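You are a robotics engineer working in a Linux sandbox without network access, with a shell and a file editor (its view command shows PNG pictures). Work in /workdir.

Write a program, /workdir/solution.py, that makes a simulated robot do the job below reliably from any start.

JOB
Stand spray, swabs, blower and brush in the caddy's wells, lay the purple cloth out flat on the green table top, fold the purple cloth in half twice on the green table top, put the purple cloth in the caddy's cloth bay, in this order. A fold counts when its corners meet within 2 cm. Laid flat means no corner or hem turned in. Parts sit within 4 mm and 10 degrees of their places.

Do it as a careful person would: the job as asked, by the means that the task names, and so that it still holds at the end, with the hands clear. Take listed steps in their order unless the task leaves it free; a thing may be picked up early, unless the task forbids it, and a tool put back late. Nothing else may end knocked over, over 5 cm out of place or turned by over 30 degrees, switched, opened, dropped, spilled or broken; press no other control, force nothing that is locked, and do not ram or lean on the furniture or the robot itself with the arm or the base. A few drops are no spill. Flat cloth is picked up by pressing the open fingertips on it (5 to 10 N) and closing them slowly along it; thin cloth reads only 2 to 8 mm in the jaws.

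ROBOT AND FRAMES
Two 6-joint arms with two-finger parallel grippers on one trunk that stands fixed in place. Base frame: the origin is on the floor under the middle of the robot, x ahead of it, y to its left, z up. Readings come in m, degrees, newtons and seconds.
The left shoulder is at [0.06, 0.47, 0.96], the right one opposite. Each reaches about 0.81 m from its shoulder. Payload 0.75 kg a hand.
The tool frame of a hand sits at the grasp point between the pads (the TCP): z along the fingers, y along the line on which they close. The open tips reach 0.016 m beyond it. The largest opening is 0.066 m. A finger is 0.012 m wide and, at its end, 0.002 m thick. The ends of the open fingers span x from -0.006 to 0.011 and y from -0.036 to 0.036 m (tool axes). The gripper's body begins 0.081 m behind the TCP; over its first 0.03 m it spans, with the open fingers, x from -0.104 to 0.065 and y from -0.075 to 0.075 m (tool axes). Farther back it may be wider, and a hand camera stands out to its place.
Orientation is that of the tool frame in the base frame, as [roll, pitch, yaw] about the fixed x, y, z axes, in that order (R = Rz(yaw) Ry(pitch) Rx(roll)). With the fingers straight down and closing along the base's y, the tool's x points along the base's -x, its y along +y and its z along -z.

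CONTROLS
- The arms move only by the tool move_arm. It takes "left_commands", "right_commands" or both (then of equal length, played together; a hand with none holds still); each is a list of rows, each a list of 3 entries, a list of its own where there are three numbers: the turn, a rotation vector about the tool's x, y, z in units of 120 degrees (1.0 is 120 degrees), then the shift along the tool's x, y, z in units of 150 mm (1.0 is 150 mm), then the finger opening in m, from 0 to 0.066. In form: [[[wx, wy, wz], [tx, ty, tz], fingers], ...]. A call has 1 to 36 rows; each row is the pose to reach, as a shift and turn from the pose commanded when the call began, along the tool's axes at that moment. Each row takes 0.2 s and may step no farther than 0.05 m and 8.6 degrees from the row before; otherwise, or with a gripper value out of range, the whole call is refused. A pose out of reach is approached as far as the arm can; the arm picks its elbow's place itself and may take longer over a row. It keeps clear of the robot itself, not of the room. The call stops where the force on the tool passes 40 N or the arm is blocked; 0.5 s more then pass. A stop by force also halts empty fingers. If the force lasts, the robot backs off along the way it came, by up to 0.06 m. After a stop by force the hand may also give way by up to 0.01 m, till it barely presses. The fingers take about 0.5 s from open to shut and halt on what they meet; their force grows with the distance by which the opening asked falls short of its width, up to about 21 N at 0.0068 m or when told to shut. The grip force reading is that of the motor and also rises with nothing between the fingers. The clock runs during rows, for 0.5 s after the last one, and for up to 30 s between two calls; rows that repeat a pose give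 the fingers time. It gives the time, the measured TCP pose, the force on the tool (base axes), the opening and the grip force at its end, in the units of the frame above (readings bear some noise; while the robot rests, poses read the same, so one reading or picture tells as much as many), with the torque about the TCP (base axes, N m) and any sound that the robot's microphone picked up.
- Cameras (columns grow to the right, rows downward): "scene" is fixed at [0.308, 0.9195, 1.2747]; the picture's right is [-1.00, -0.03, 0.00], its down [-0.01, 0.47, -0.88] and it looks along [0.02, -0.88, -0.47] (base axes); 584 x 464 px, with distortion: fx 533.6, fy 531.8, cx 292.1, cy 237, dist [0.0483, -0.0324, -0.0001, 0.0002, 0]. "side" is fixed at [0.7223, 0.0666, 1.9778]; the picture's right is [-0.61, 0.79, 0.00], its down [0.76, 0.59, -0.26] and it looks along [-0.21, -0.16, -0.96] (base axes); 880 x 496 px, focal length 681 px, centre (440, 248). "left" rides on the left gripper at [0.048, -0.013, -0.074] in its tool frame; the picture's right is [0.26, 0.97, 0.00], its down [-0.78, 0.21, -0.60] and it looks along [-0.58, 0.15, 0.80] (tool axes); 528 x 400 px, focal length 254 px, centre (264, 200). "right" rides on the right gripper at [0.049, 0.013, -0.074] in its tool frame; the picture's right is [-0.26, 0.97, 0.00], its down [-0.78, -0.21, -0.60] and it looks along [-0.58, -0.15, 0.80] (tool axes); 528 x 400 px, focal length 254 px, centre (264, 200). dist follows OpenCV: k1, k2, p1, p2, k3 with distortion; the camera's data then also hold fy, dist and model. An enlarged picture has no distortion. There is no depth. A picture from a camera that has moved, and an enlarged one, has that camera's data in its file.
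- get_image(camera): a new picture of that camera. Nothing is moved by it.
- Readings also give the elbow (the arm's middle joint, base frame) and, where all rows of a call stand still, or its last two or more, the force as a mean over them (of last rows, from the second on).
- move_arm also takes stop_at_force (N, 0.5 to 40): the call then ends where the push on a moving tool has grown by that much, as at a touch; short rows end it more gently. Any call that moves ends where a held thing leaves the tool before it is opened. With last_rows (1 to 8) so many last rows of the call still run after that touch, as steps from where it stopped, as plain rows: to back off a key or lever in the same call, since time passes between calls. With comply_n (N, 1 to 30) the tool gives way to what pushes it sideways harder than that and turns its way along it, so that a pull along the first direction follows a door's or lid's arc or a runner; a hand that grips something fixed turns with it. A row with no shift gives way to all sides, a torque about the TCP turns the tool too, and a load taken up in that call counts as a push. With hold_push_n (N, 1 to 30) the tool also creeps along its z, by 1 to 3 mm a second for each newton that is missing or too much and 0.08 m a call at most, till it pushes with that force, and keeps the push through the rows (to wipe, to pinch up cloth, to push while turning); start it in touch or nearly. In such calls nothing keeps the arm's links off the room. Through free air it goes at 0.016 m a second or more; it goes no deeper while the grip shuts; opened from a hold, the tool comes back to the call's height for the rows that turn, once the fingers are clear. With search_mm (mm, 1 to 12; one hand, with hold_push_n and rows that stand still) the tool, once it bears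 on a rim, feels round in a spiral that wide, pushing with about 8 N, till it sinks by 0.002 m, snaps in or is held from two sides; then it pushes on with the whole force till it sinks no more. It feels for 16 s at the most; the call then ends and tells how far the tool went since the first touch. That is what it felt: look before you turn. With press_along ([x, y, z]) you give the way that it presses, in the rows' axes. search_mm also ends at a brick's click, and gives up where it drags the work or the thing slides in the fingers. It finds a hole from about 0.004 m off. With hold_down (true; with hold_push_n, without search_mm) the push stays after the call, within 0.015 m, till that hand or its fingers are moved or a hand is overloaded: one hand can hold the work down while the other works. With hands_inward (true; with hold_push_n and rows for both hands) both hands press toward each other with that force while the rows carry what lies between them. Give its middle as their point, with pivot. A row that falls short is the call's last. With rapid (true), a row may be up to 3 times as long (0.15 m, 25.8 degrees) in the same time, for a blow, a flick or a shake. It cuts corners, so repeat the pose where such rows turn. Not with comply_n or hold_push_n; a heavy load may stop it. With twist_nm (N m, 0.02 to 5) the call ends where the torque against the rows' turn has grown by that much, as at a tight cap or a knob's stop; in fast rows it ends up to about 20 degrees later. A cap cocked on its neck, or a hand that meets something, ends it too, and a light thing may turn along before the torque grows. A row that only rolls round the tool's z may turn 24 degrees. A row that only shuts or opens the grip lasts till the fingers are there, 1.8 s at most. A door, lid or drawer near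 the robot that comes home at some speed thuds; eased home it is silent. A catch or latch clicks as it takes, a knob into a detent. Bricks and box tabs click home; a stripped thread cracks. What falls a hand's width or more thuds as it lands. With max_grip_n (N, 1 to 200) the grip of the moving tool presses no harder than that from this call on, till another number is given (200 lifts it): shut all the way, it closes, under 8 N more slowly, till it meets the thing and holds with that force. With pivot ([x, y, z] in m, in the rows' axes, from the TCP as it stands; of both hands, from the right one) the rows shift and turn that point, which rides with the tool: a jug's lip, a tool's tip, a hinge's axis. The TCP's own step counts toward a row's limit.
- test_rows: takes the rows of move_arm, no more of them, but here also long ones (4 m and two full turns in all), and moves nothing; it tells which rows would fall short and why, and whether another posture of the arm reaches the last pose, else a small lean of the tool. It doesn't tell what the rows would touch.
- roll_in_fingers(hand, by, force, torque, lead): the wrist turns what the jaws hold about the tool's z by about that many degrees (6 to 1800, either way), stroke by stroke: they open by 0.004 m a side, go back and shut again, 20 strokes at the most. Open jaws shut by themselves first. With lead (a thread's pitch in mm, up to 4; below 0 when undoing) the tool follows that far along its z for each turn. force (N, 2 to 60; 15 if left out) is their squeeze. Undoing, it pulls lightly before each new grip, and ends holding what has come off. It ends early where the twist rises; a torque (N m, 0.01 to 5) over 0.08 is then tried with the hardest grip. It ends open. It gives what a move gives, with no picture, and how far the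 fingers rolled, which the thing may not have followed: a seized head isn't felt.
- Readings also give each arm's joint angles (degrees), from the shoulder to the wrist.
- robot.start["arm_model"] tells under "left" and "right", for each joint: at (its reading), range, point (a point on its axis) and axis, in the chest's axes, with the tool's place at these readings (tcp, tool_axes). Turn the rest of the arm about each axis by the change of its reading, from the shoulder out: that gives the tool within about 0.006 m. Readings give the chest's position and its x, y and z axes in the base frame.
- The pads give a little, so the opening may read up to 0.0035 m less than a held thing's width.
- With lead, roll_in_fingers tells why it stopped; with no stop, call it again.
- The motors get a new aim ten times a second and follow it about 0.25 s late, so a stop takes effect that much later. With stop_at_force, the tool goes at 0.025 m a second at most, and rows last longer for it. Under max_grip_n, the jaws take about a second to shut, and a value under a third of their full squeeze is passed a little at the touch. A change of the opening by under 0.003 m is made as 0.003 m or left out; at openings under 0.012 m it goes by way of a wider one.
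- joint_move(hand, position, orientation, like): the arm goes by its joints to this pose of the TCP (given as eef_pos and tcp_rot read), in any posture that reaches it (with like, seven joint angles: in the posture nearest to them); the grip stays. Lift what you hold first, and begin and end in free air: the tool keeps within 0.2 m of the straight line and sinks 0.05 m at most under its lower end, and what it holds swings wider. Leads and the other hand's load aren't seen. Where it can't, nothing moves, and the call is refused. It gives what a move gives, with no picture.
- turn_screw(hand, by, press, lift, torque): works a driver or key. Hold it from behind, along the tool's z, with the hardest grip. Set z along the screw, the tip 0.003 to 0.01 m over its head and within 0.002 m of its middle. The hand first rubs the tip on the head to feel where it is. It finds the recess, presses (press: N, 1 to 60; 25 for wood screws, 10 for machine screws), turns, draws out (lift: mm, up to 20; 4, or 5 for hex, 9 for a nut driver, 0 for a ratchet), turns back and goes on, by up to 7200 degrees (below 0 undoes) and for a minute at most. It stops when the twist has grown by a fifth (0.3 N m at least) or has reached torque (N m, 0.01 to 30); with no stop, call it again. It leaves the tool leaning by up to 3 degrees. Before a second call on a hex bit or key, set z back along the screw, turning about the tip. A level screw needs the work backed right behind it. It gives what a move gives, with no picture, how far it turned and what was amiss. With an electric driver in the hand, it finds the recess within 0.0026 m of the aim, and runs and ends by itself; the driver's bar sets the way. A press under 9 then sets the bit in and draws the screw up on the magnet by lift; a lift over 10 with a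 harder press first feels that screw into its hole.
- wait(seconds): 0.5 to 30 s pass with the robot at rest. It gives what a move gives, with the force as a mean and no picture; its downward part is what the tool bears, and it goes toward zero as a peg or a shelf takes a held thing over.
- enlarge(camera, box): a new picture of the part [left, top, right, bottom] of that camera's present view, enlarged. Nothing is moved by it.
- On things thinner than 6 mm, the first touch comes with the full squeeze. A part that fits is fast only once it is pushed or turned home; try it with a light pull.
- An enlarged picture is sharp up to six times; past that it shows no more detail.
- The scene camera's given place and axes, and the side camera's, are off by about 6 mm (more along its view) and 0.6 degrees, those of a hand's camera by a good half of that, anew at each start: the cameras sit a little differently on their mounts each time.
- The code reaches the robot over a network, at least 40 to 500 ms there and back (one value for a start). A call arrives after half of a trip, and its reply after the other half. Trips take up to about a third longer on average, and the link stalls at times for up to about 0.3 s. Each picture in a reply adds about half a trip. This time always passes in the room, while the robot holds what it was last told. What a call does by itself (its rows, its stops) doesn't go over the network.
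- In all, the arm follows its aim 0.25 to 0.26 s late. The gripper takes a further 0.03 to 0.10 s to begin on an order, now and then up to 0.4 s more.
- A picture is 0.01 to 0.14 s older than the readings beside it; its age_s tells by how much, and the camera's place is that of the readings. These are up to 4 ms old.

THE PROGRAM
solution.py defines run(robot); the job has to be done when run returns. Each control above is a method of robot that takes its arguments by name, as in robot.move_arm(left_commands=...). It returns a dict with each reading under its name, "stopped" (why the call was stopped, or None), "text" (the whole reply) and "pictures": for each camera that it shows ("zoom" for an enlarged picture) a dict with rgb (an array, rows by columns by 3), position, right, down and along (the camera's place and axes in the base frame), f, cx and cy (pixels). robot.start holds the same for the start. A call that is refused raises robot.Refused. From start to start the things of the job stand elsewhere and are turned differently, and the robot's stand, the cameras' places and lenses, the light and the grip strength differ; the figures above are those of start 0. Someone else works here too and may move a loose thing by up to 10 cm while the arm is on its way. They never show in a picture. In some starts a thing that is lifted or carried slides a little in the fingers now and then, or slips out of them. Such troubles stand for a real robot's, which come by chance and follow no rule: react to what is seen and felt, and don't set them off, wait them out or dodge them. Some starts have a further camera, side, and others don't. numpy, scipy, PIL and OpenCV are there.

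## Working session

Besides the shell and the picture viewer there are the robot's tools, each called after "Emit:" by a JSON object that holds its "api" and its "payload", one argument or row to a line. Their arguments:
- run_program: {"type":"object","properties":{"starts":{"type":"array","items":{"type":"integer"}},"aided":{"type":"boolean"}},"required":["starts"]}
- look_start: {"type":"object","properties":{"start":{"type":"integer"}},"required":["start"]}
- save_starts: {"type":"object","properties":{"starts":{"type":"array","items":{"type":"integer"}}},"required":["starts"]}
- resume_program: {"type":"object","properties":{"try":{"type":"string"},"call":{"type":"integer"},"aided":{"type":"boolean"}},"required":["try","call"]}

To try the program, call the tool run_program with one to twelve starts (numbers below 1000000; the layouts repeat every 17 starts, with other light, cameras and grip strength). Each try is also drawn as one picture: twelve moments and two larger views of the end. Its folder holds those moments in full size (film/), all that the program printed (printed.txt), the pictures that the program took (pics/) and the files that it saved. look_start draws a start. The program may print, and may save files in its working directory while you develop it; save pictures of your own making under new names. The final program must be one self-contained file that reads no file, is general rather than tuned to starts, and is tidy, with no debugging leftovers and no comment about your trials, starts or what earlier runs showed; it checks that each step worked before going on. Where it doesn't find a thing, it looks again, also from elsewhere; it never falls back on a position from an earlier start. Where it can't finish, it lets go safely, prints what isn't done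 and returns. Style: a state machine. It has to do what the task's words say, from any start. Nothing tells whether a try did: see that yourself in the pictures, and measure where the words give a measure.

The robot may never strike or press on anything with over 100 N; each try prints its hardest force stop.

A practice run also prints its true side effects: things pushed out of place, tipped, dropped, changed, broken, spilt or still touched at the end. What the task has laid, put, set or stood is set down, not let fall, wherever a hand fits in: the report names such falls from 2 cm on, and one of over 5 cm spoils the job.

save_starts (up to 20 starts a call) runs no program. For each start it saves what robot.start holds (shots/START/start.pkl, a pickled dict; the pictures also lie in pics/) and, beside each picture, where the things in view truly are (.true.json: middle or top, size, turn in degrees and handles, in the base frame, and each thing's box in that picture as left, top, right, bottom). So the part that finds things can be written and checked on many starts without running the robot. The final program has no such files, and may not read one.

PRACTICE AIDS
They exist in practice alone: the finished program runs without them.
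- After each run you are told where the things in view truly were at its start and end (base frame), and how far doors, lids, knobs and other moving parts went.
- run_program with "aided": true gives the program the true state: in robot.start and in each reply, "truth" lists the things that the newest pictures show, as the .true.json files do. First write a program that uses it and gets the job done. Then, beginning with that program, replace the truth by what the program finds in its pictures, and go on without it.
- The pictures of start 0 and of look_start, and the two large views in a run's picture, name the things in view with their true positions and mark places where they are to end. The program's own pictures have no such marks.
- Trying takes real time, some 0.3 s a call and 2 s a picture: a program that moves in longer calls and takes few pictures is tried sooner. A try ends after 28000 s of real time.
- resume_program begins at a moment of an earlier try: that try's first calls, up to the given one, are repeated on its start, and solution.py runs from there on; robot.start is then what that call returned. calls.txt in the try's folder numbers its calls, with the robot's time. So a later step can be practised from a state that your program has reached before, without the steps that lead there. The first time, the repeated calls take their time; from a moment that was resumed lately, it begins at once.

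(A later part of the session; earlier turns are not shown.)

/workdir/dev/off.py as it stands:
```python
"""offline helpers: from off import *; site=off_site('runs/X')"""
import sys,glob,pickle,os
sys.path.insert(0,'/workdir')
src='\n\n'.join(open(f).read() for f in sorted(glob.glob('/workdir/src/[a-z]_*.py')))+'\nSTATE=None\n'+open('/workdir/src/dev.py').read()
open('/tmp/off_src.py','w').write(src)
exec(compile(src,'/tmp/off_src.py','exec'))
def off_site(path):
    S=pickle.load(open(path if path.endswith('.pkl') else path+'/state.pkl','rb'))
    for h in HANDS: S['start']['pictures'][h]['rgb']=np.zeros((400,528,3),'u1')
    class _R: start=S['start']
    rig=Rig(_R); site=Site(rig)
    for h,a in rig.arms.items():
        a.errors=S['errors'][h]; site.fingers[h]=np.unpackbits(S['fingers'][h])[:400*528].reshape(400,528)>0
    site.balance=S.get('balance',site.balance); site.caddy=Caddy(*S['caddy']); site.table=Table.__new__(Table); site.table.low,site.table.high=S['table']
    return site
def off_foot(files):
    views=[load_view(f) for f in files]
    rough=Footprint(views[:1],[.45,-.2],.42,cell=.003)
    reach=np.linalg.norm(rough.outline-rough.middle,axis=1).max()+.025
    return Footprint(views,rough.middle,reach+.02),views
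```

```bash
cd /workdir; cat src/z_job.py; cat exp/full.py; cat src/dev.py
```

```text
# ------------------------------------------------------------------ the job

class Job:
    """The state machine. Each state is a method that returns the next state, or None at the end."""

    def __init__(self, robot):
        self.site = Site(Rig(robot))
        self.stocker = Stocker(self.site)
        self.hands = ClothHands(self.site)
        self.spreader = Spreader(self.hands)
        self.folder = Folder(self.spreader)
        self.name = self.near = None    # the thing that is being put away, and where it was last
        self.cloth = self.sheet = None  # the cloth as it was last seen
        self.folds = 0                  # how many folds were begun since it lay flat
        self.stowed = False
        self.visits = collections.Counter()

    def count(self, what, limit):
        """Gives up when the same thing has been tried too often."""
        self.visits[what] += 1
        if self.visits[what] > limit:
            raise GiveUp(f"too many tries to {what}")

    def run(self, state):
        while state:
            DEV.state(self, state)  # DEV
            try:
                state = state()
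            except GiveUp as reason:
                print("giving up:", reason)
                state = self.give_up
            except (Trouble, ArithmeticError, LookupError, ValueError) as trouble:
                print("trouble:", trouble)
                None if isinstance(trouble, Trouble) else DEV.show(_tb.format_exc())  # DEV
                state = self.recover

    def survey(self):
        self.site.survey()
        self.stocker.take_stock()
        return self.next_thing

    def next_thing(self):
        self.name = next((name for name in SHAPES if name not in self.stocker.seated), None)
        if self.name is None:
            return self.finish if self.stowed else self.inspect
        self.near = None
        return self.pick if self.name in self.site.things else self.seek

    def seek(self):
        self.count(f"find the {self.name}", 8)
        self.stocker.seek(self.name, self.near)
        return self.pick

    def pick(self):
        self.count(f"pick up the {self.name}", 9)
        thing = self.site.things[self.name]
        self.near = thing.along(0.04)
        hand, grasp = self.stocker.plan_pick(thing)
        DEV.show("   grasp", hand, "yaw %.0f lean %.0f" % (lean_and_yaw(grasp.R)[1], np.degrees(norm(lean_and_yaw(grasp.R)[0]))))  # DEV
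        return self.seat if self.stocker.pick(hand, self.name, grasp) else self.seek

    def seat(self):
        stocker = self.stocker
        for _ in range(2):
            goal = stocker.fit_to_seat(stocker.hand, stocker.held)
            if goal is None:
                break
            stocker.carry(goal)
            if stocker.seat():
                stocker.let_go()
                return self.check_seat
        return self.set_aside

    def check_seat(self):
        stocker, well = self.stocker, self.site.caddy.well(self.name)
        if stocker.is_seated(self.name, self.site.look("left")) or stocker.is_seated(self.name, stocker.glance(well)):
            stocker.seated.append(self.name)
            return self.next_thing
        self.near = well
        return self.seek

    def set_aside(self):
        """Puts the held thing down where it can be taken with a better grasp."""
        stocker = self.stocker
        near = self.site.arms[stocker.hand].pose.p
        goal = (stocker.fit_to_stand(stocker.hand, stocker.held, near)
                or stocker.fit_to_lay(stocker.hand, stocker.held, near))
        if goal is None:
            raise GiveUp(f"there is no place to put the {self.name} down")
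        self.near = goal.p
        stocker.set_down(goal)
        return self.seek

    def recover(self):
        """After a stop or a loss: goes on from what the hand now holds."""
        self.count("recover", 25)
        stocker = self.stocker
        if self.site.table is None:
            return self.survey
        if self.name is None:
            self.spreader.put_down()
            return self.check_wells if self.stowed else self.inspect
        if stocker.hand and self.site.arms[stocker.hand].width > 0.003:
            stocker.feel_and_see()
            stocker.lift(0.06)
            return self.seat
        if stocker.hand:
            self.near = self.site.arms[stocker.hand].pose.p
            stocker.hand = stocker.held = None
        for hand, arm in self.site.arms.items():
            if arm.pose.tip[2] < Site.SAFE_Z - 0.02:
                self.site.rig.go(hand, arm.drawn_in(stocker.backed_off(self.site.rig.aimed(hand), 0.12)), step=0.025)
        thing = self.site.things.get(self.name)
        if thing and norm((thing.foot - self.site.caddy.well(self.name))[:2]) < 0.01:
            return self.check_seat
        return self.seek

    def inspect(self):
        """Looks at the cloth, and goes on from the shape that it has."""
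        self.count("get the cloth into shape", 45)
        self.cloth = self.hands.scan(flat=self.folds > 0)
        self.sheet = Sheet(self.cloth)
        DEV.sheet(self.site, self.sheet)  # DEV
        if self.site.caddy.beyond_bay(self.cloth.middle[None])[0] < 0:
            return self.check_bay
        while self.folds and not self.sheet.folded(self.folds):
            self.folds -= 1
        if self.folds:
            return self.fold if self.folds == 1 else self.stow
        if self.spreader.rough_corners(self.sheet):
            return self.smooth
        return self.fold if self.sheet.flat else self.spread

    def spread(self):
        self.spreader.open_out(self.cloth)
        return self.inspect

    def smooth(self):
        self.spreader.smooth(self.cloth, self.sheet)
        return self.inspect

    def fold(self):
        self.folds += 1
        (self.folder.fold_once if self.folds == 1 else self.folder.fold_again)(self.sheet)
        return self.inspect

    def stow(self):
        self.folder.stow(self.sheet)
        return self.check_bay

    def check_bay(self):
        self.count("put the cloth in the bay", 6)
        self.cloth = self.hands.scan(flat=True, hand="left", z=CLOTH_Z + Caddy.FLOOR_Z)
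        self.stocker.follow_caddy(self.cloth.views[0])
        self.sheet = Sheet(self.cloth)
        beyond = self.site.caddy.beyond_bay(self.cloth.outline)
        DEV.sheet(self.site, self.sheet); DEV.show("   beyond bay %.4f" % beyond.max(), self.site.caddy.place)  # DEV
        if beyond.min() > 0:
            return self.inspect
        self.stowed = self.folds == 2 and beyond.max() < 0.004 and self.sheet.folded(2)
        return self.check_wells if self.stowed else self.fetch

    def fetch(self):
        self.folds = 0
        self.folder.fetch(self.cloth)
        return self.inspect

    def check_wells(self):
        """Makes sure that the work with the cloth has left the four things in their wells."""
        stocker, doubtful = self.stocker, list(self.stocker.seated)
        for aside in (80, 0, 40, -40):
            wells = [self.site.caddy.well(name) for name in doubtful]
            view = wells and stocker.glance(np.mean(wells, 0), (aside, 0))
            doubtful = [name for name in doubtful if view and not stocker.is_seated(name, view)]
        for name in doubtful:
            stocker.look_for_stray(name)
        return self.next_thing

    def finish(self):
        for hand in HANDS:
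            self.site.park(hand)
        return None

    def give_up(self):
        """Lets go safely and tells what is not done."""
        for step in self.set_aside if self.stocker.hand else self.spreader.put_down, self.finish:
                step()
        undone = [f"the {name} is not in its well" for name in SHAPES if name not in self.stocker.seated]
        undone += ["the cloth is not folded twice"] * (self.folds < 2) + ["the cloth is not in its bay"] * (not self.stowed)
        print("not done:", "; ".join(undone) or "the last check")
        return None


def run(robot):
    job = Job(robot)
    job.run(job.survey)
MINUTES=50
def print(*a,**k):
    with open('log.txt','a') as f: _bi.print(*a,file=f)
def dev_job(robot):
    robot=Spy(robot); DEV.attach(robot); DEV.t0=_time.time(); DEV.deadline=DEV.t0+60*MINUTES; DEV.trail=[]
    DEV.fixed={c:dict({k:v for k,v in p.items() if k!='rgb'},shape=p['rgb'].shape[:2]) for c,p in robot.start['pictures'].items()}
    return robot,Job(robot)
def dev_state_hook(job,state):
    site=job.site
    if site.table is not None:
        DEV.centre=np.array([(site.table.low[0]+site.table.high[0])/2-.03,site.caddy.pose.p[1]-.36,.74])
        if state.__name__=='inspect' and 'inspect' not in DEV.trail: DEV.keep('state',dev_state(site))
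    DEV.trail.append(state.__name__)
    print(state.__name__,job.name or '','call',DEV.calls,'t',DEV.time,'real %.1f'%((_time.time()-DEV.t0)/60))
DEV.state=dev_state_hook
def run(robot):
    robot,job=dev_job(robot); end='done'
    try: job.run(job.survey)
    except GiveUp as e: end='GIVEUP %s'%e
    except TimeUp: end='TIMEUP'
    except Exception: end='CRASH'; print(_tb.format_exc())
    cloth=[s for s in DEV.trail if s in('spread','smooth','fold','stow','recover','fetch','give_up')]
    _bi.print(end,len(job.stocker.seated),' '.join(cloth),'calls',DEV.calls,'real %.0f'%((_time.time()-DEV.t0)/60)); print('END',end)
import time as _time, builtins as _bi, traceback as _tb
class TimeUp(BaseException): pass
import pickle as _pickle, base64 as _b64, zlib as _zlib
np.set_printoptions(precision=4, suppress=True, linewidth=220)
class _Dev:
    def __init__(s): s.calls=0; s.time=0; s.truth={}; s.n=0; s.log=[]; s.t=0
    def attach(s, robot):
        s.robot=robot; s.fixed=None
        for t in robot.start.get('truth',[]): s.truth[t['name']]=t
    def show(s,*a): print(*a, flush=True)
    def snap(s, tag, cam='side', centre=None, half=0.33):
        p=s.fixed.get(cam)
        if p is None: return
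        v=View(dict(p,rgb=np.zeros((1,1,3),'u1'))); H,W=p['shape']
        c=np.array(centre if centre is not None else s.centre)
        q=v.project(np.array([c+[a*half*.75,b*half*.75,z] for a in(-1,1) for b in(-1,1) for z in ((0,) if cam=='side' else (0,.3))]))
        lo=np.clip(q.min(0),0,[W,H]); hi=np.clip(q.max(0),0,[W,H])
        r=s.robot.enlarge(camera=cam,box=[int(lo[0]),int(lo[1]),int(hi[0]),int(hi[1])])
        for t in r.get('truth',[]): s.truth[t['name']]=t
        z=View(r['pictures']['zoom']); im=z.rgb
        if cam=='side':
            g=np.linspace(half,-half,440); im=z.sample(im,np.stack(np.broadcast_arrays(c[0]+g[:,None],c[1]+g[None],.745),-1))
        else: im=cv2.resize(im,(556,440))
        s.save(tag,im)
        t=s.truth.get('purple cloth')
        if t and 'truth' in r: print('  snap',s.n-1,tag,np.array(t['own_corners']).tolist(),t['lies_open'],t['top_z'],{k:v for k,v in t.items() if k not in('name','centre','corners','top_z','own_corners','lies_open','box')})
    def save(s,tag,im):
        cv2.imwrite('d%03d_%s.png'%(s.n,tag),np.clip(im,0,255).astype('u1')[...,::-1] if im.ndim==3 else np.clip(im,0,255).astype('u1')); s.n+=1
    def view(s,tag,v,**extra):
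        d=dict(png=cv2.imencode('.png',v.rgb)[1],p=v.pose.p,R=v.pose.R,f=v.f,centre=v.centre,hidden=np.packbits(v.hidden),truth=dict(s.truth),**extra)
        if hasattr(v,'hand'): d.update(hp=v.hand.p,hR=v.hand.R,q=v.q,width=v.width,arm=v.arm.name,rp=v.read.p,rR=v.read.R,balance=getattr(v,'balance',None))
        s.t+=1; s.keep('v%03d_%s'%(s.t,tag),d)
    def keep(s,name,obj):
        open(name+'.pkl','wb').write(_pickle.dumps(obj))
DEV=_Dev()
def dev_state(site):
    st=site.rig.robot.start if not hasattr(site,'start0') else site.start0
    st0={k:v for k,v in st.items() if k not in('pictures','text')}; st0['pictures']={c:dict({k:v for k,v in p.items() if k!='rgb'},shape=p['rgb'].shape[:2] if 'shape' not in p else p['shape'],rgb=np.zeros((1,1,3),'u1')) for c,p in st['pictures'].items()}
    return dict(start=st0,errors={h:a.errors for h,a in site.arms.items()},caddy=site.caddy.place,table=(site.table.low,site.table.high),fingers={h:np.packbits(m) for h,m in site.fingers.items()},balance=site.balance)
def dev_site(robot):
    """A surveyed Site: from the embedded state when resuming, else by surveying."""
    DEV.attach(robot)
    if STATE is None or robot.start.get('time_s',1)==0:
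        DEV.fixed={c:dict({k:v for k,v in p.items() if k!='rgb'},shape=p['rgb'].shape[:2]) for c,p in robot.start['pictures'].items()}
        site=Site(Rig(robot)); site.survey(); DEV.keep('state',dev_state(site))
    else:
        here=np.array(robot.get_image(camera='scene')['pictures']['scene']['position']); now=robot.start
        S=min(_pickle.loads(_zlib.decompress(_b64.b64decode(STATE))),key=lambda S:norm(S['start']['pictures']['scene']['position']-here))
        for h in HANDS: S['start']['pictures'][h]['rgb']=np.zeros((400,528,3),'u1')
        class _R: start=S['start']
        rig=Rig(_R); rig.robot=robot
        if 'left_eef_pos' not in now: now=robot.wait(seconds=.5)
        rig.note(now); site=Site(rig); site.start0=S['start']; DEV.fixed=S['start']['pictures']
        for h,a in rig.arms.items():
            a.errors=S['errors'][h]; a.aim=a.read; a.opening=OPEN if a.width>.06 else (0.0 if now[h+'_finger_force']>3 or a.width<.008 else a.width)
            site.fingers[h]=np.unpackbits(S['fingers'][h])[:400*528].reshape(400,528)>0
        site.balance=S.get('balance',site.balance); site.caddy=Caddy(*S['caddy']); site.table=Table.__new__(Table); site.table.low,site.table.high=S['table']; DEV.keep('state',S)
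    DEV.centre=np.array([(site.table.low[0]+site.table.high[0])/2-.03,site.caddy.pose.p[1]-.44,.74])
    return site
def load_view(path):
    d=_pickle.load(open(path,'rb')); v=View.__new__(View); v.rgb=cv2.imdecode(d['png'],1); v.pose=Pose(d['p'],d['R']); v.f=d['f']; v.centre=d['centre']
    H,W=v.rgb.shape[:2]; v.hidden=np.unpackbits(d['hidden'])[:H*W].reshape(H,W)>0; v.d=d
    v.balance=d.get('balance'); v.balance=np.ones(3,'f') if v.balance is None else v.balance; v.paints=None
    if 'hp' in d: v.hand=Pose(d['hp'],d['hR']); v.q=d['q']; v.width=d['width']; v.read=Pose(d['rp'],d['rR'])
    return v
def dev_foot(tag,fp,site=None,marks=(),size=440):
    im=np.clip(np.where(fp.seen[0][...,None],fp.pictures[0],np.where(fp.seen[-1][...,None],fp.pictures[-1],fp.pictures[len(fp.pictures)//2]))*1.25,0,255).astype('u1').copy()
    px=lambda p:tuple(np.round((np.asarray(p)[:2]-fp.origin)/fp.cell).astype(int))
    if fp.found:
        for p,b in list(zip(fp.outline,fp.blur))[::2]: cv2.circle(im,px(p),1,(255,255,255) if b<.003 else (255,128,0) if b<.006 else (255,0,0),-1)
    if site is not None and 'purple cloth' in DEV.truth:
        for p in DEV.mine(site,DEV.truth['purple cloth']['own_corners']): cv2.circle(im,px(p),5,(255,255,0),1)
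    for a,b in marks: cv2.arrowedLine(im,px(a),px(b),(0,255,255),2,tipLength=.1)
    im=np.ascontiguousarray(im.transpose(1,0,2)[::-1,::-1]); n=im.shape[0]
    for c in (fp.corners if fp.found else []):
        q=n-1-np.array(px(c.tip))[::-1]; cv2.putText(im,'%d'%(c.quality*100),tuple(int(t) for t in q-[6,4]),0,.5,(255,40,40),2 if c.quality>.2 else 1)
    DEV.save(tag,cv2.resize(im,(size,size),interpolation=cv2.INTER_AREA))
def _mine(site,p):
    if 'yellow cleaning caddy' in DEV.truth: c=DEV.truth['yellow cleaning caddy']['centre']
    else: c=np.round((site.caddy.place[:2]-[0,.04])/.05)*.05+[0,.04]
    return site.caddy.pose.point(np.array(p)-[c[0],c[1],.74])
DEV.mine=_mine; DEV.foot=dev_foot
TN={'spray':'blue spray bottle','swabs':'white swab pot','blower':'red dust blower','brush':'dusting brush'}
class Spy:
    def __init__(s,r): s.r=r; s.start=r.start; s.Refused=r.Refused; s.n=0
    def __getattr__(s,n):
        f=getattr(s.r,n)
        def g(**k):
            if _time.time()>getattr(DEV,'deadline',1e18): raise TimeUp()
            o=f(**k); s.n+=1; DEV.calls=s.n
            if isinstance(o,dict):
                for t in o.get('truth',[]) or []: DEV.truth[t['name']]=t
                DEV.time=o.get('time_s',getattr(DEV,'time',0))
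                snd=[l for l in o.get('text','').splitlines() if 'sound' in l or 'heard' in l]
                if o.get('stopped') or snd: print('   !!',n,str(o.get('stopped'))[:110],snd)
            return o
        return g
def _things(site,names):
    o=[]
    for n in names:
        t=DEV.truth.get(TN[n]); th=site.things[n]
        o.append('%s %.2f %s'%(n,th.fit,((th.along(th.shape.height/2)-DEV.mine(site,t['centre']))*1e3).round().astype(int) if t else th.foot.round(3)))
    print('   notice',' | '.join(o))
def _offset(n):
    t=DEV.truth.get(TN[n]); c=DEV.truth.get('yellow cleaning caddy')
    if not t or not c: return ''
    w=Caddy(*c['centre'][:2],np.radians(c['yaw']+90)).well(n)
    return 'true %s %s'%(((np.array(t['centre'])-[0,0,SHAPES[n].height/2]-w)*1e3).round().astype(int),t['tilt'])
DEV.things=_things; DEV.offset=_offset

def _scanned(site,fp,views,tag='scan'):
    for v in views: DEV.view(tag,v,scan=DEV.n,caddy=site.caddy.place,table=(site.table.low,site.table.high))
    t=DEV.truth.get('purple cloth'); DEV.foot(tag,fp,site)
    if not fp.found: print('   scan: nothing'); return
    print('   %s d%03d area %.2f'%(tag,DEV.n-1,fp.area/CLOTH_SIDE**2),'' if not len(fp.unseen) else 'PART%d'%len(fp.unseen),*([] if not t else ['open',t['lies_open'],(DEV.mine(site,t['own_corners'])*1e3-[0,0,740]).round().astype(int).tolist()]))
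def _which(site,c):
    t=DEV.truth.get('purple cloth')
    if not t: return 'q%.2f'%c.quality
    d=np.linalg.norm(DEV.mine(site,t['own_corners'])[:,:2]-c.tip,axis=1); return '#%d+%d q%.2f'%(d.argmin(),d.min()*1e3,c.quality)
DEV.scanned=_scanned; DEV.which=_which

def _sheet(site,s):
    t=DEV.truth.get('purple cloth'); r=lambda a:(np.array(a)*1e3).round().astype(int).tolist()
    if s.fill>.85 and s.sides.min()>.12: print('     sheet',r(s.sides),'fill %.2f'%s.fill,'lacks',r(s.lacks),'raised',r(s.raised),'at',r(s.corners[s.corners.sum(1).argmin()]),*([] if not t else ['pairs',sorted(r([norm(np.subtract(a,b)) for a,b in itertools.combinations(t['own_corners'],2)]))]))
def _way(F,way):
    if not getattr(DEV,'ways',0): return
    for pair in way: print('     ',*['%s y%4.0f l%3.0f %s%s'%((p.tip*1e3-[0,0,740]).round().astype(int),lean_and_yaw(p.R)[1],np.degrees(norm(lean_and_yaw(p.R)[0])),'' if F.hands.clear(p,0.) else 'HIT',''if F.site.allows(h,p,opening=0.,margin=1.4) else 'FAR') for h,p in zip(HANDS,pair)],'' if F.hands.apart(*pair) else 'CLASH')
DEV.sheet=_sheet; DEV.way=_way

def _moved(H,tag):
    """True shifts of the corners across the ridge since the hands pressed, and their distances from the ridge line."""
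    if 'purple cloth' not in DEV.truth: return
    DEV.robot.get_image(camera='scene'); C=DEV.mine(H.site,DEV.truth['purple cloth']['own_corners'])[:,:2]
    a,b=(arm.pose.tip[:2] for arm in H.arms.values()); n=direction(heading(b-a)+90); d=(C-a)@n; o=np.lexsort((d,((C-a)@(b-a)/norm(b-a)**2>.5)))
    if tag is None: DEV.order=o
    print('      ',tag or 'pressed',(d[DEV.order]*1e3).round().astype(int),'w',[x.width for x in H.arms.values()])
DEV.moved=_moved
```

```bash
cd /workdir; cat src/e_clothsight.py
```

```text
# ------------------------------------------------------------------ seeing the cloth

CLOTH_Z = TABLE_Z + 0.002
CLOTH_SIDE = 0.31


def purpleness(view):
    """Near 1 on the cloth, 0 off it, passing through one half at its edge."""
    r, g, b, _ = shares(view.rgb * (view.balance / view.balance.mean()), 0.6)
    near = ndimage.binary_dilation(ndimage.binary_opening((b - g > 0.05) & (r - g > 0.015)), iterations=4)
    return np.clip(0.5 + ((r + b) / 2 - g - 0.01) / 0.08, 0, 1) * near


class Corner:
    """A point of the cloth's outline that sticks out."""

    def __init__(self, tip, inward, quality):
        self.tip, self.inward, self.quality = tip, inward, quality

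    @property
    def hems(self):
        return [direction(heading(self.inward) + side) for side in (-45, 45)]


class Footprint:
    """Where the cloth lies: the part of a level plane that no view shows bare."""

    def __init__(self, views, middle, half, cell=0.001, z=CLOTH_Z):
        self.views, self.cell, self.origin, self.z = views, cell, np.asarray(middle)[:2] - half, z
        steps = np.arange(int(2 * half / cell)) * cell
        grid = np.stack(np.broadcast_arrays(self.origin[0] + steps[None], self.origin[1] + steps[:, None], z), -1)
        self.layers = np.array([view.sample(purpleness(view), grid) for view in views])
        self.seen = np.array([view.sample(~view.hidden, grid) > 0.99 for view in views])
        self.pictures = [view.sample(view.rgb, grid) for view in views]
        self.known = self.seen.any(0)
        level = np.where(self.seen, self.layers, 1).min(0) * self.known
        labels, count = ndimage.label(ndimage.binary_closing(level > 0.5, iterations=2))
        sizes = np.bincount(labels.ravel())[1:]
        self.mask = ndimage.binary_fill_holes(labels == 1 + sizes.argmax()) if count else labels > 0
        self.area = self.mask.sum() * cell ** 2
        self.found = self.area > 3e-4
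        if self.found:
            contour = max(cv2.findContours(np.uint8(self.mask), cv2.RETR_EXTERNAL, cv2.CHAIN_APPROX_NONE)[0], key=len)
            self.outline = self.evenly(self.origin + contour[:, 0] * cell)
            self.middle = self.origin + np.array(ndimage.center_of_mass(self.mask))[::-1] * cell

    def registered_views(self):
        """The views, each shifted by the few millimetres that make it agree with the others on a flat outline."""
        widths, seen = self.margins
        shared = seen.all(0)
        if shared.mean() < 0.5:
            return self.views
        views = []
        for view, own in zip(self.views, widths[:, shared] - widths[:, shared].mean(0)):
            shift = least_squares(lambda d: self.normals[shared] @ d - own, [0, 0], loss="cauchy", f_scale=0.001).x
            views.append(view.placed(view.pose.shifted(at(-np.clip(shift, -0.005, 0.005), 0))))
        return views

    @staticmethod
    def evenly(points):
        """The closed line again, counter-clockwise, with a point every millimetre."""
        points = ndimage.gaussian_filter1d(points, 1.0, axis=0, mode="wrap")
        if cv2.contourArea(np.float32(points), True) < 0:
            points = points[::-1]
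        points = np.r_[points, points[:1]]
        length = np.r_[0, np.cumsum(np.linalg.norm(np.diff(points, axis=0), axis=1))]
        marks = np.arange(0, length[-1], 0.001)
        return np.c_[np.interp(marks, length, points[:, 0]), np.interp(marks, length, points[:, 1])]

    def read(self, image, points):
        cells = (np.asarray(points, float) - self.origin) / self.cell
        return ndimage.map_coordinates(np.asarray(image, np.float32), [cells[..., 1], cells[..., 0]], order=1)

    @property
    def unseen(self):
        """The points of the outline beyond which nothing was seen."""
        return self.outline[self.read(ndimage.binary_erosion(self.known, iterations=3), self.outline) < 0.5]

    def normals(self):
        along = np.roll(self.outline, -5, 0) - np.roll(self.outline, 5, 0)
        return np.c_[along[:, 1], -along[:, 0]] / np.maximum(np.linalg.norm(along, axis=1, keepdims=True), 1e-9)

    def rim(self, by):
        """Points, a centimetre apart, that lie so far outside the outline."""
        return self.outline[::10] + by * self.normals[::10]

    def margins(self):
        """For each view and each point of the outline: how far out the cloth shows, and whether that was seen."""
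        strips = self.outline[:, None] + np.arange(-0.003, 0.015, 0.001)[:, None] * self.normals[:, None]
        return (np.array([self.read(layer, strips).sum(1) * 0.001 for layer in self.layers]),
                np.array([self.read(seen, strips).min(1) > 0.5 for seen in self.seen]))

    def blur(self):
        """For each point of the outline, how far the views disagree on it. They agree only at the table's level."""
        widths, seen = self.margins
        spread = np.where(seen, widths, 0).max(0) - np.where(seen, widths, 1).min(0)
        return ndimage.median_filter(np.maximum(spread, 0), 9, mode="wrap")

    def inside(self, point, depth):
        """The place nearest to a point that lies so deep within the outline, or as deep as any."""
        depths = ndimage.distance_transform_edt(self.mask) * self.cell
        places = self.origin + np.argwhere(depths >= min(depth, 0.8 * depths.max()))[:, ::-1] * self.cell
        return places[np.linalg.norm(places - point, axis=1).argmin()]

    def moved(self, points, move):
        """Where points of the cloth get to when it is slid and turned by (x, y, degrees)."""
        return self.middle + move[:2] + (points - self.middle) @ spin(move[2])[:2, :2].T

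    def index(self, point):
        return int(np.linalg.norm(self.outline - point, axis=1).argmin())

    def extreme(self, facing, within=0.02):
        """The point that sticks out farthest toward a heading, or a likely true corner near it."""
        i = int((self.outline @ direction(facing)).argmax())
        tip = self.outline[i]
        near = [corner for corner in self.corners if norm(corner.tip - tip) < (within if corner.quality > 0.1 else 0.02)]
        blunt = Corner(tip, unit(self.outline.take([i - 30, i + 30], 0, mode="wrap").mean(0) - tip), 0.0)
        return max(near, key=lambda corner: corner.quality - 5 * norm(corner.tip - tip), default=blunt)

    def between(self, a, b):
        """The likeliest true corner to the left of the way from one corner to another."""
        aside = heading(b.tip - a.tip) + 90
        likely = (corner for corner in self.corners
                  if corner.quality > 0.1 and (corner.tip - a.tip) @ direction(aside) > 0.03 and norm(corner.tip - b.tip) > 0.1)
        return next(likely, None) or self.extreme(aside)

    def corners(self, leg=22):
        """The points that stick out, the likeliest true corner first."""
        line, count = self.outline, len(self.outline)
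        before, after = line - np.roll(line, 12, 0), np.roll(line, -12, 0) - line
        bend = np.arctan2(before[:, 0] * after[:, 1] - before[:, 1] * after[:, 0], (before * after).sum(1))
        peaks = np.nonzero((bend > 0.7) & (bend == ndimage.maximum_filter1d(bend, 21, mode="wrap")))[0]
        corners = []
        for i in peaks:
            sides, crooked = [], 0.0
            for sign in (-1, 1):
                points = line[(i + sign * np.arange(4, leg + 1)) % count]
                way = np.linalg.svd(points - points.mean(0))[2][0]
                way *= np.sign(way @ (points[-1] - points[0]))
                crooked = max(crooked, np.std((points - points.mean(0)) @ [way[1], -way[0]]))
                sides.append((points.mean(0), way))
            (p, a), (q, b) = sides
            angle = np.degrees(np.arccos(np.clip(a @ b, -1, 1)))
            if not 30 < angle < 140:
                continue
            tip = p + a * np.linalg.solve(np.c_[a, -b], q - p)[0]
            blunt = max(np.linalg.norm(line - tip, axis=1).min() - 0.002, 0)
            faults = [(angle - 90) / 12, blunt / 0.002, crooked / 0.0012,
                      self.raised(tip, a, b) / 0.004, self.uneven(tip, a, b) / 0.08]
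            corners.append(Corner(tip, unit(a + b), np.exp(-0.5 * norm(faults) ** 2)))
        return sorted(corners, key=lambda c: -c.quality)

    def raised(self, tip, a, b):
        """How much the views disagree about a corner's two edges: they agree only at the table's level."""
        worst = 0.0
        for along, other in ((a, b), (b, a)):
            out = -unit(other - along * (other @ along))
            strip = tip + np.arange(0.002, 0.02, 0.002)[:, None, None] * along + np.arange(-0.003, 0.015, 0.001)[:, None] * out
            widths = [self.read(layer, strip).sum(1).mean() * 0.001
                      for layer, seen in zip(self.layers, self.seen) if self.read(seen, strip).min() > 0.5]
            if widths:
                worst = max(worst, np.ptp(widths))
        return worst

    def uneven(self, tip, a, b):
        """How much the shade varies within a corner; a single flat layer is evenly lit."""
        u, v = np.meshgrid(*[np.arange(0.004, 0.024, 0.001)] * 2)
        patch = tip + u[..., None] * a + v[..., None] * b
        shades = [self.read(cv2.GaussianBlur(picture[..., 1], (0, 0), 1.0), patch)
                  for picture, seen in zip(self.pictures, self.seen) if self.read(seen, patch).min() > 0.5]
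        return float(np.median([s.std() / (s.mean() + 5) for s in shades])) if shades else 0.1


class Sheet:
    """The four-sided shape of cloth that lies open or folded. Its corners run counter-clockwise."""

    ROUND = 0.0105      # how much a corner may lack without being turned in

    def __init__(self, cloth):
        angle = cv2.minAreaRect(np.float32(cloth.outline))[2]
        lines = [self.hem(cloth, angle + 90 * k) for k in range(4)]
        self.corners = np.array([np.linalg.solve([a[0], b[0]], [a[1], b[1]]) for a, b in zip(lines[-1:] + lines, lines)])
        self.sides = np.linalg.norm(np.roll(self.corners, -1, 0) - self.corners, axis=1)
        self.area, self.fill = cloth.area, cloth.area / cv2.contourArea(np.float32(self.corners))
        self.outline, self.normals = cloth.outline, cloth.normals
        # how much is missing at each corner, and how far it stands up
        self.lacks = np.array([((cloth.outline - tip) @ unit(self.middle - tip)).min() for tip in self.corners])
        self.raised = np.array([np.sort(cloth.blur.take(cloth.index(tip) + np.arange(-25, 26), mode="wrap"))[-18]
                                for tip in self.corners])

    @staticmethod
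    def hem(cloth, facing):
        """The straight side that faces about this way: its outward normal, and its offset along that."""
        points = cloth.outline[cloth.normals @ direction(facing) > 0.8]
        if len(points) < 20:
            return direction(facing), (cloth.outline @ direction(facing)).max()
        normals = direction(facing + np.arange(-12, 12.1, 0.5)).T
        offsets = normals @ points.T
        marks = offsets.max(1)[:, None] - np.arange(0, 0.03, 0.001)
        beyond = offsets[:, None] - marks[..., None]
        support = np.exp(-0.5 * (beyond / 0.002) ** 2).sum(2) - (beyond > 0.005).sum(2)
        i, j = np.unravel_index(support.argmax(), support.shape)
        return normals[i], marks[i, j] + np.mean(beyond[i, j][abs(beyond[i, j]) < 0.004])

    @property
    def middle(self):
        return self.corners.mean(0)

    @property
    def open(self):
        """Whether it is spread to about its full size, though corners may be turned in."""
        return self.sides.min() > 0.9 * CLOTH_SIDE and self.fill > 0.92 and self.lacks.max() < 0.055

    @property
    def flat(self):
        return self.sides.min() > 0.95 * CLOTH_SIDE and self.area > 0.965 * CLOTH_SIDE ** 2 and self.lacks.max() < self.ROUND

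    def folded(self, times):
        """Whether it has the size of the cloth folded in half so often; layers that don't meet make it larger."""
        sizes = np.sort([self.sides[::2].mean(), self.sides[1::2].mean()])
        excess = sizes - CLOTH_SIDE * np.array([0.5, 1 / times])
        return self.fill > 0.9 and excess.min() > -0.025 and excess.max() < 0.025

    def side_facing(self, way):
        """The number of the side that faces most this way. Side k runs from corner k to the next."""
        return int(np.argmax([unit(self.on_side(k) - self.middle) @ way for k in range(4)]))

    def on_side(self, k, share=0.5):
        return self.corners[k % 4] + share * (self.corners[(k + 1) % 4] - self.corners[k % 4])

    def moved_onto(self, cloth, by, edge):
        """The same shape after a slide of about `by`, fitted to as much of it as lies beyond the table's edge."""
        def placed(x, points):
            return self.middle + by + x[:2] + (points - self.middle) @ spin(x[2] * 200)[:2, :2].T

        keep = np.nonzero(self.outline[:, 0] + by[0] > edge + 0.03)[0][::4]
        depth = (ndimage.distance_transform_edt(cloth.mask) - ndimage.distance_transform_edt(~cloth.mask)) * cloth.cell
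        x = np.zeros(3)
        for scale in (0.01, 0.002):
            x = least_squares(lambda x: cloth.read(depth, placed(x, self.outline[keep])), x, loss="cauchy",
                              f_scale=scale, diff_step=None, jac="3-point", x_scale=0.01).x
        other = copy.copy(self)
        other.corners, other.outline = placed(x, self.corners), placed(x, self.outline)
        other.misfit = np.percentile(abs(cloth.read(depth, other.outline[keep])), 85)
        return other
```

```bash
cd /workdir; cat src/g_spread.py; cat exp/var.py; cat build.py; cat /tmp/ed.py
```

```text
# ------------------------------------------------------------------ laying the cloth out flat

class Spreader:
    """Opens the cloth: hangs it from two corners and draws it onto the table over the near edge."""

    def __init__(self, hands):
        self.hands, self.site, self.arms = hands, hands.site, hands.arms
        self.smoothed = []      # the corners that were smoothed since the cloth was laid: (place, what it lacked)
        self.tried = []         # the pairs of places at which the cloth could not be lifted
        self.shifts = 0         # how often it was slid since it was lifted

    @property
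    def edge(self):
        return max(self.site.table.low[0], Site.STAND_X) + 0.007

    @property
    def brink(self):
        """The x at which the cloth hangs before it is drawn onto the table."""
        return max(self.edge - 0.06, Site.STAND_X + 0.022)

    @property
    def wall(self):
        """The y at which the caddy begins."""
        return self.site.caddy.pose.point(np.r_[Caddy.HALF, 0] * [[1, -1, 0], [-1, -1, 0]])[:, 1].min()

    @property
    def lane(self):
        """The y along which the left hand draws the cloth, past the caddy."""
        return self.wall - 0.046

    def choose_pairs(self, cloth):
        """Pairs of corners for the left and the right hand, the likeliest ends of one hem first.

        Best, the cloth lies to the right of the way from one to the other: it is then laid with the same face up.
        Of a cloth that was laid before, the left hem is taken: what the hands spoilt then comes to hang free.
        """
        ways = (160, 55), (55, -55), (-160, -55), (125, -125), (90, -90)
        pairs = [(cloth.extreme(a, 0.03), cloth.extreme(b, 0.03)) for a, b in ways]
        if cloth.area < 0.3 * CLOTH_SIDE ** 2:
            left, right = cloth.extreme(80, 0.06), cloth.extreme(-110, 0.075)
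            far = cloth.between(left, right)
            pairs = [(far, right), (left, far)][::1 if far.quality > 0.1 else -1] + [(left, right)] + pairs
        pairs = [(left, right) for left, right in pairs if 0.1 < norm(left.tip - right.tip) < 1.08 * CLOTH_SIDE]
        return sorted(pairs, key=lambda pair: sum(norm(pair[0].tip - a) + norm(pair[1].tip - b) < 0.04 for a, b in self.tried))

    def plan_pinches(self, left, right):
        """For each hand a pose to take its corner in, and how it turns to bring the hem in line; or None.

        The jaws close along the hem, so that the hem stays straight between the hands.
        """
        line, choices = unit(right.tip - left.tip), []
        for hand, corner, aside in zip(HANDS, (left, right), (0.0, 0.24)):
            hem = max((side * hem for hem in corner.hems for side in (-1, 1)), key=lambda hem: hem @ line)
            way, arm, yaws = heading(hem if corner.quality > 0.3 else line), self.arms[hand], []
            by = wrap(-90 - way)
            for side, off in itertools.product((90, -90), (0, -15, 15, -30, 30)):
                first = wrap(way + side + off - arm.bearing(corner.tip))
                last = first + arm.bearing(corner.tip) + by - arm.bearing((self.edge + 0.2, self.lane - aside))
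                if abs(first) < 158 and abs(last) < 150:
                    yaws.append(((off / 25) ** 2 + (first / 250) ** 2 + (last / 100) ** 2, way + side + off))
            choices.append([(cost, pose, by) for cost, pose in itertools.islice(self.hands.pinches(hand, corner, yaws), 16)])
            if not choices[-1]:
                return None
        pairs = sorted(itertools.product(*choices), key=lambda pair: pair[0][0] + pair[1][0])
        return next(((a[1:], b[1:]) for a, b in pairs[:120] if self.hands.apart(a[1].shifted(0.04 * UP), b[1])), None)

    def shift_for(self, cloth, corners):
        """A slide and turn that keep the cloth on the free table and let the hands take two corners; or None."""
        steps, front = np.arange(-0.4, 0.4, 0.02), self.site.caddy.pose.p[0] - Caddy.HALF[0]
        moves = []
        for angle in (0, -15, 15, -30, 30):
            shifts = np.array(list(itertools.product(steps, steps, [angle])))
            points = cloth.moved(cloth.outline[::10], (0, 0, angle)) + shifts[:, None, :2]
            moves += list(shifts[(points[..., 0].min(1) > max(self.edge, Site.STAND_X + 0.03) + 0.006)
                                 & ((points - (front, self.wall)).min(2).max(1) < -0.015)])

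        def moved(move):
            return [Corner(cloth.moved(corner.tip, move), direction(heading(corner.inward) + move[2]), corner.quality)
                    for corner in corners]

        def strain(move):
            reaches = [norm(corner.tip - arm.shoulder[:2]) for corner, arm in zip(moved(move), self.arms.values())]
            return (0.05 * norm(move[:2]) + (move[2] / 200) ** 2
                    + 10 * norm(np.maximum(np.subtract(reaches, (0.59, 0.66)), 0)) ** 2)

        def works(move):
            return self.plan_pinches(*moved(move))

        first = next(filter(works, sorted(moves, key=strain)[:16]), None)
        if first is None:
            return None
        move = np.mean([move for move in moves if norm(move - first) < 0.03 and works(move)], axis=0)
        return move if norm(move) > 0.012 else None

    def shift(self, cloth, move):
        """Slides and turns the whole cloth, by a spot from which it trails along like that."""
        DEV.show("   shift", move)  # DEV
        self.shifts += 1
        way = unit(move[:2])
        ahead = 0.55 * ((cloth.outline - cloth.middle) @ way).max()
        aside = np.clip(0.14 * cloth.area * np.radians(move[2]) / max(norm(move[:2]), 0.01), -0.09, 0.09)
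        spot = cloth.inside(cloth.middle + ahead * way + aside * direction(heading(way) - 90), 0.03)
        self.hands.drag(spot, cloth.moved(spot, move) - spot, move[2])

    def hang(self, corners, plan):
        """Lifts the cloth by two corners and stretches it. Returns the hands' axes and their distance."""
        hands = self.hands
        hands.make_way()
        for hand, corner, (pose, _) in zip(HANDS, corners, plan):
            hands.pinch(hand, pose, corner.inward)
        a, b = (self.arms[hand].pose.tip[:2] for hand in HANDS)
        goal, by, way = np.array([self.edge + 0.1, self.lane - 0.02]), wrap(-90 - heading(b - a)), []
        for share, height in ((0.05, 0.1), (0.3, 0.2), (0.65, 0.29), (1, 0.34)):
            tip = at(a + share * (goal - a), TABLE_Z + height)
            line = at(direction(heading(b - a) + share * by), 0) * min(norm(b - a), 0.21)
            axes = [spin(share * own) @ steeper(pose.R, 45 - 25 * share) for pose, own in plan]
            way.append(hands.both_aloft((tip, tip + line), axes))
        hands.together(way)
        return axes, hands.stretch() - 0.004

    def lay(self, axes, span, overturned):
        """Draws the hanging cloth onto the table, away from the robot; the table's edge opens what is curled under."""
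        hands, edge, brink = self.hands, self.edge, self.brink
        if brink < edge:
            way, far = [(brink, 0.34), (brink, 0.2), (brink, 0.06), (edge + 0.02, 0.04), (edge + 0.1, 0.03)], edge + 0.325
        else:
            way = [(brink + x, height) for x, height in ((0, 0.34), (0, 0.3), (0.05, 0.22), (0.13, 0.13), (0.22, 0.05))]
            far = brink + 0.315

        def places(x):
            return [np.array([x, self.wall - 0.03 - hands.GAP - aside]) for aside in (0, span)]

        for x in np.arange(far, way[-1][0], -0.012):
            level = [hands.level_like(hand, [place, place + (0, 0.025 * side)], R)
                     for hand, place, R, side in zip(HANDS, places(x), axes, (1, -1))]
            if all(R is not None for R in level):
                end = [tip_pose(at(place, TABLE_Z + 0.012), R) for place, R in zip(places(x), level)]
                if hands.apart(*end):
                    break
        else:
            x, overturned = way[-1][0] + 0.04, True
            end = hands.both_aloft([at(place, TABLE_Z + 0.016) for place in places(x)], axes)
        DEV.snap("hang", "scene")  # DEV
        hands.together([hands.both_aloft([at(place, TABLE_Z + height) for place in places(mark)], axes)
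                        for mark, height in way] + [[pose.shifted(0.012 * UP) for pose in end], end])
        DEV.snap("laid"); DEV.show("   laid", overturned, "short %.3f" % (far - x), "t", DEV.time)  # DEV
        hands.middle = np.mean(places(x - 0.1), 0)
        for hand, outward in () if overturned else (("right", direction(-90)), ("left", direction(90))):
            hands.unpinch(hand, outward)
        DEV.snap("unpinched")  # DEV
        hands.release("right")
        self.draw_on(places(x - 0.008), np.array([far - x, 0]))

    def draw_on(self, places, rest):
        """Takes the left hand off the hem between two places; if it was too short, the right draws the cloth on."""
        hands, pose = self.hands, None
        for share in (0.5, 0.65, 0.8, 1) if norm(rest) > 0.01 else ():
            place = places[0] + share * (places[1] - places[0])
            poses = (tip_pose(at(place, TABLE_Z), R) for yaw in (0, 15, 30, 50)
                     for R in hands.levels("right", [place, place + rest], yaw))
            pose = next((pose for pose in poses if all(hands.apart(self.arms["left"].pose.shifted(a * UP), pose.shifted(b * UP))
                                                       for a, b in ((0, 0), (0, 0.1), (0.06, 0)))), None)
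            if pose:
                hands.touch("right", pose, hands.GAP, 3)
                break
        hands.release("left")
        if pose:
            hands.slide("right", rest)
            hands.middle = hands.middle + rest

    def open_out(self, cloth):
        """One step toward an open cloth: slides it within reach, or hangs and lays it."""
        over = self.edge + 0.004 - cloth.outline[:, 0].min()
        if over > 0 and self.shifts < 5:
            hangs = np.ptp(cloth.outline[cloth.outline[:, 0] < self.edge + 0.004, 1])
            self.shift(cloth, np.array([min(over + 0.03 + 0.3 * hangs, 0.12), 0, 0]))
            return
        pairs = self.choose_pairs(cloth)
        for may_shift in self.shifts < 3, self.shifts < 6:
            for left, right in pairs:
                plan = self.plan_pinches(left, right)
                DEV.show("   pair", DEV.which(self.site, left), DEV.which(self.site, right), plan is not None)  # DEV
                if plan:
                    self.tried.append((left.tip, right.tip))
                    self.shifts = 0
                    overturned = (cloth.middle - left.tip) @ direction(heading(right.tip - left.tip) + 90) > 0
                    axes, span = self.hang((left, right), plan)
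                    if span > CLOTH_SIDE - 0.025:   # these are opposite corners: it would only be laid doubled
                        self.put_down()
                    else:
                        self.lay(axes, span, overturned)
                    self.tried, self.smoothed = [], []
                    return
                by = self.shift_for(cloth, (left, right)) if may_shift else None
                if by is not None:
                    self.shift(cloth, by)
                    return
        self.shifts = 0
        self.shift(cloth, at(np.array([self.edge + 0.17, self.lane - 0.15]) - cloth.middle, -20))

    def rough_corners(self, sheet):
        """The corners that are turned in or stand up, and that smoothing has not yet failed to help."""
        rough = []
        for k, tip in enumerate(sheet.corners if sheet.open else []):
            before = [lack for way, lack in self.smoothed if way @ unit(tip - sheet.middle) > 0.8]
            helped = not before or len(before) < 3 and sheet.lacks[k] < before[-1] - 0.004
            if helped and (sheet.lacks[k] > Sheet.ROUND or sheet.raised[k] > 0.005):
                rough.append(k)
        return rough

    def smooth(self, cloth, sheet):
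        """Sweeps the rough corners outward, from behind where their tips lie if they are turned in."""
        done, corners = False, self.rough_corners(sheet)
        for k in corners:
            out, first = unit(sheet.corners[k] - sheet.middle), max(2 * sheet.lacks[k] + 0.018, 0.045)
            if self.hands.smooth(sheet.corners[k] - first * out, out):
                DEV.show("   smoothed", k, "%.3f" % first)  # DEV
                if first > 0.062:
                    self.hands.smooth(sheet.corners[k] - 0.048 * out, out)
                self.smoothed.append((out, sheet.lacks[k]))
                done = True
        if not done and sheet.outline[:, 1].max() > self.wall - 0.09:
            self.shift(cloth, np.array([0, self.wall - 0.11 - sheet.outline[:, 1].max(), 0]))
        elif not done:
            self.smoothed += [(unit(sheet.corners[k] - sheet.middle), 0.0) for k in corners]

    def put_down(self):
        """Lets go of the cloth, wherever the hands are; a hand that holds it aloft first lays it on the table."""
        hands = self.hands
        aloft = [hand for hand, arm in self.arms.items()
                 if hands.holds(hand) and (arm.pose.tip[2] > TABLE_Z + 0.06 or arm.pose.tip[0] < self.edge + 0.08)]
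        for hand, arm in self.arms.items():
            arm.aim = arm.read
            if hand not in aloft[-1:] and (arm.opening < 0.02 or arm.pose.tip[2] < TABLE_Z + 0.1):
                hands.release(hand)
        if hands.span() < 0.3:
            hands.part()
        for hand in aloft[-1:]:
            pose, y = self.arms[hand].pose, self.lane - (0.05 if hand == "left" else 0.15)
            self.site.use(hand)
            way = ((pose.tip, 0.34), ((self.edge + 0.06, y), 0.34), ((self.edge + 0.16, y), 0.12), ((self.edge + 0.22, y), 0.025))
            self.site.move(hand, *[hands.aloft(hand, at(place, TABLE_Z + height), steeper(pose.R, 10)) for place, height in way])
            hands.release(hand)
            hands.middle = np.array([self.edge + 0.15, y])
_full_run=run
def run(robot):
    k=int(abs(robot.start['pictures']['scene']['position'][0])*1e4)
    ClothHands.GAP=(.04,.032)[k%2]; Folder.BITE=(.03,.022)[k//2%2]
    print('VARIANT',ClothHands.GAP,Folder.BITE); _bi.print('V',ClothHands.GAP,Folder.BITE,end=' ')
    _full_run(robot)
"""build.py [--final] [--state (embeds states/*.pkl)] [exp.py]: joins src/ into solution.py"""
import sys,glob,re,base64,zlib,pickle
a=sys.argv[1:]; final='--final' in a; state=None
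if '--state' in a: state=base64.b64encode(zlib.compress(pickle.dumps([pickle.load(open(f,'rb')) for f in glob.glob('/workdir/states/*.pkl')]))).decode()
exp=[x for x in a if x.endswith('.py')]
parts=[open(f).read().rstrip()+'\n' for f in sorted(glob.glob('/workdir/src/[a-z]_*.py'))]
s='\n\n'.join(parts)
if final: s=''.join(l for l in s.splitlines(True) if not l.rstrip().endswith('# DEV'))
else:
    s+='\n\nSTATE=%r\n'%state+open('/workdir/src/dev.py').read()
    for e in exp: s+='\n\n'+open(e).read()
open('/workdir/solution.py','w').write(s); compile(s,'solution.py','exec'); print('built',len(s.splitlines()),'lines')
def sub(path,old,new,count=1):
    s=open(path).read(); assert old in s,(path,old); open(path,'w').write(s.replace(old,new,count))
def cut(path,start,end,new):
    s=open(path).read(); i=s.index(start); j=s.index(end,i) if end else len(s); open(path,'w').write(s[:i]+new+s[j:])
a,b,c,d,e,f,g,h,z=['/workdir/src/'+n+'.py' for n in 'a_core b_caddy c_survey d_stock e_clothsight f_cloth g_spread h_fold z_job'.split()]
```

```bash
cd /workdir; cat dev/t_mid.py; cat dev/scans.py; cat dev/t_sheet.py; ls runs | tail -30 | tr '\n' ' '; nproc
```

```text
import sys; sys.path.insert(0,'/workdir/dev')
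from scans import *
ims=[]
for pat in sys.argv[3:]:
  for n,s,fp,t in scans(pat,lo=float(sys.argv[1]),hi=float(sys.argv[2])):
    ims.append(draw(n,fp,t,size=225,half=.22))
print(len(ims)); sheet_of(ims[:48],8)
"""all cloth scans of some runs: scans(globs) yields (name, site, footprint, true corners in my frame)"""
import sys; sys.path.insert(0,'/workdir/dev')
from off import *
def scans(pattern,lo=0,hi=9,only=None):
    for r in sorted(glob.glob(pattern)):
        if not os.path.exists(r+'/state.pkl'): continue
        site=off_site(r); files=sorted(glob.glob(r+'/v*_scan.pkl')); groups=[]
        for n in SHAPES: site.things[n]=Thing(n,site.caddy.well(n,Caddy.FLOOR_Z))
        last=None
        for f in files:
            d=pickle.load(open(f,'rb')); key=(str(d['truth'].get('purple cloth',{}).get('own_corners')),d.get('scan'))
            if key!=last or (not d['truth'] and d.get('scan') is None and len(groups[-1])==3): groups.append([])
            groups[-1].append(f); last=key
        for i,g in enumerate(groups):
            if only is not None and i not in only: continue
            cache='/tmp/sc/%s_%d.pkl'%(os.path.basename(r),i); os.makedirs('/tmp/sc',exist_ok=True)
            if os.path.exists(cache) and not lo<=pickle.load(open(cache,'rb'))<=hi: continue
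            fp,views=off_foot(g); pickle.dump(fp.area/.0961,open(cache,'wb'))
            if not fp.found or not lo<=fp.area/.0961<=hi: continue
            DEV.truth=views[-1].d['truth']; t=DEV.truth.get('purple cloth')
            yield '%s:%d'%(os.path.basename(r).replace('start',''),i),site,fp,None if not t else DEV.mine(site,t['own_corners'])
def draw(name,fp,true,marks=(),size=300,half=.2,poly=None):
    im=np.clip(np.where(fp.seen[0][...,None],fp.pictures[0],fp.pictures[-1])*1.3,0,255).astype('u1')
    k=size/(2*half); g=np.linspace(half,-half,size); P=np.stack(np.broadcast_arrays(fp.middle[0]+g[:,None],fp.middle[1]+g[None]),-1)
    im=np.ascontiguousarray(np.stack([fp.read(im[...,c],P) for c in range(3)],-1).astype('u1'))
    px=lambda p:(int((half-(p[1]-fp.middle[1]))*k),int((half-(p[0]-fp.middle[0]))*k))
    for p,b in list(zip(fp.outline,fp.blur))[::3]: cv2.circle(im,px(p),1,(255,255,255) if b<.003 else (255,128,0) if b<.006 else (255,0,0),-1)
    if poly is not None: cv2.polylines(im,[np.array([px(p) for p in poly])],True,(90,90,90),1)
    for i,p in enumerate([] if true is None else true): cv2.circle(im,px(p),4,(255,255,0),1); cv2.putText(im,str(i),(px(p)[0]+5,px(p)[1]+14),0,.5,(0,0,0),2)
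    for c in fp.corners:
        if c.quality>.1: cv2.putText(im,'%d'%(c.quality*100),(px(c.tip)[0]-10,px(c.tip)[1]-5),0,.38,(255,0,0),1)
    for a,b in marks: cv2.arrowedLine(im,px(a),px(b),(0,255,255),2,tipLength=.07)
    cv2.putText(im,'%s %.2f'%(name,fp.area/.0961),(2,12),0,.42,(0,0,0),1); return im
def sheet_of(ims,cols,path='/workdir/dev/m.png'):
    ims=ims+[0*ims[0]]*(-len(ims)%cols); cv2.imwrite(path,np.vstack([np.hstack(ims[i:i+cols]) for i in range(0,len(ims),cols)])[...,::-1])
if __name__=='__main__':
    sheet_of([draw(n,fp,t) for n,s,fp,t in scans(sys.argv[1],only=eval(sys.argv[2]))],6)
import sys; sys.path.insert(0,'/workdir/dev')
from off import *
for run in sys.argv[1:]:
    fs=sorted(glob.glob('/workdir/runs/%s/v*_scan.pkl'%run))
    for i in range(0,len(fs)-2,3):
        fp,views=off_foot(fs[i:i+3])
        if fp.area>.6*CLOTH_SIDE**2: fp=Footprint(fp.registered_views(),fp.middle,len(fp.mask)*.0005)
        s=Sheet(fp); t=views[-1].d['truth'].get('purple cloth')
        print(run,i//3,'area %.2f fill %.2f'%(fp.area/CLOTH_SIDE**2,s.fill),'sides',(s.sides*1e3).round(),'lacks',(s.lacks*1e3).round(),'raised',(s.raised*1e3).round(1))
        if t:
            T=np.array(t['own_corners']); j=[np.linalg.norm(T[:,:2]-c,axis=1).argmin() for c in s.corners]
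            print('      open',t['lies_open'],'true dist',(np.linalg.norm(T[j,:2]-s.corners,axis=1)*1e3).round(),'z',((T[j,2]-.74)*1e3).round())
077_start23 077_start25 077_start27 077_start29 077_start30 077_start31 078_start11 079_start11 080_start11 081_start11 082_start11 083_start11 084_start17 084_start18 084_start19 084_start20 084_start21 084_start22 084_start23 084_start25 084_start27 084_start29 084_start30 084_start31 085_start11 086_start11 087_start11 088_start11 089_start11 090_start11 2
```

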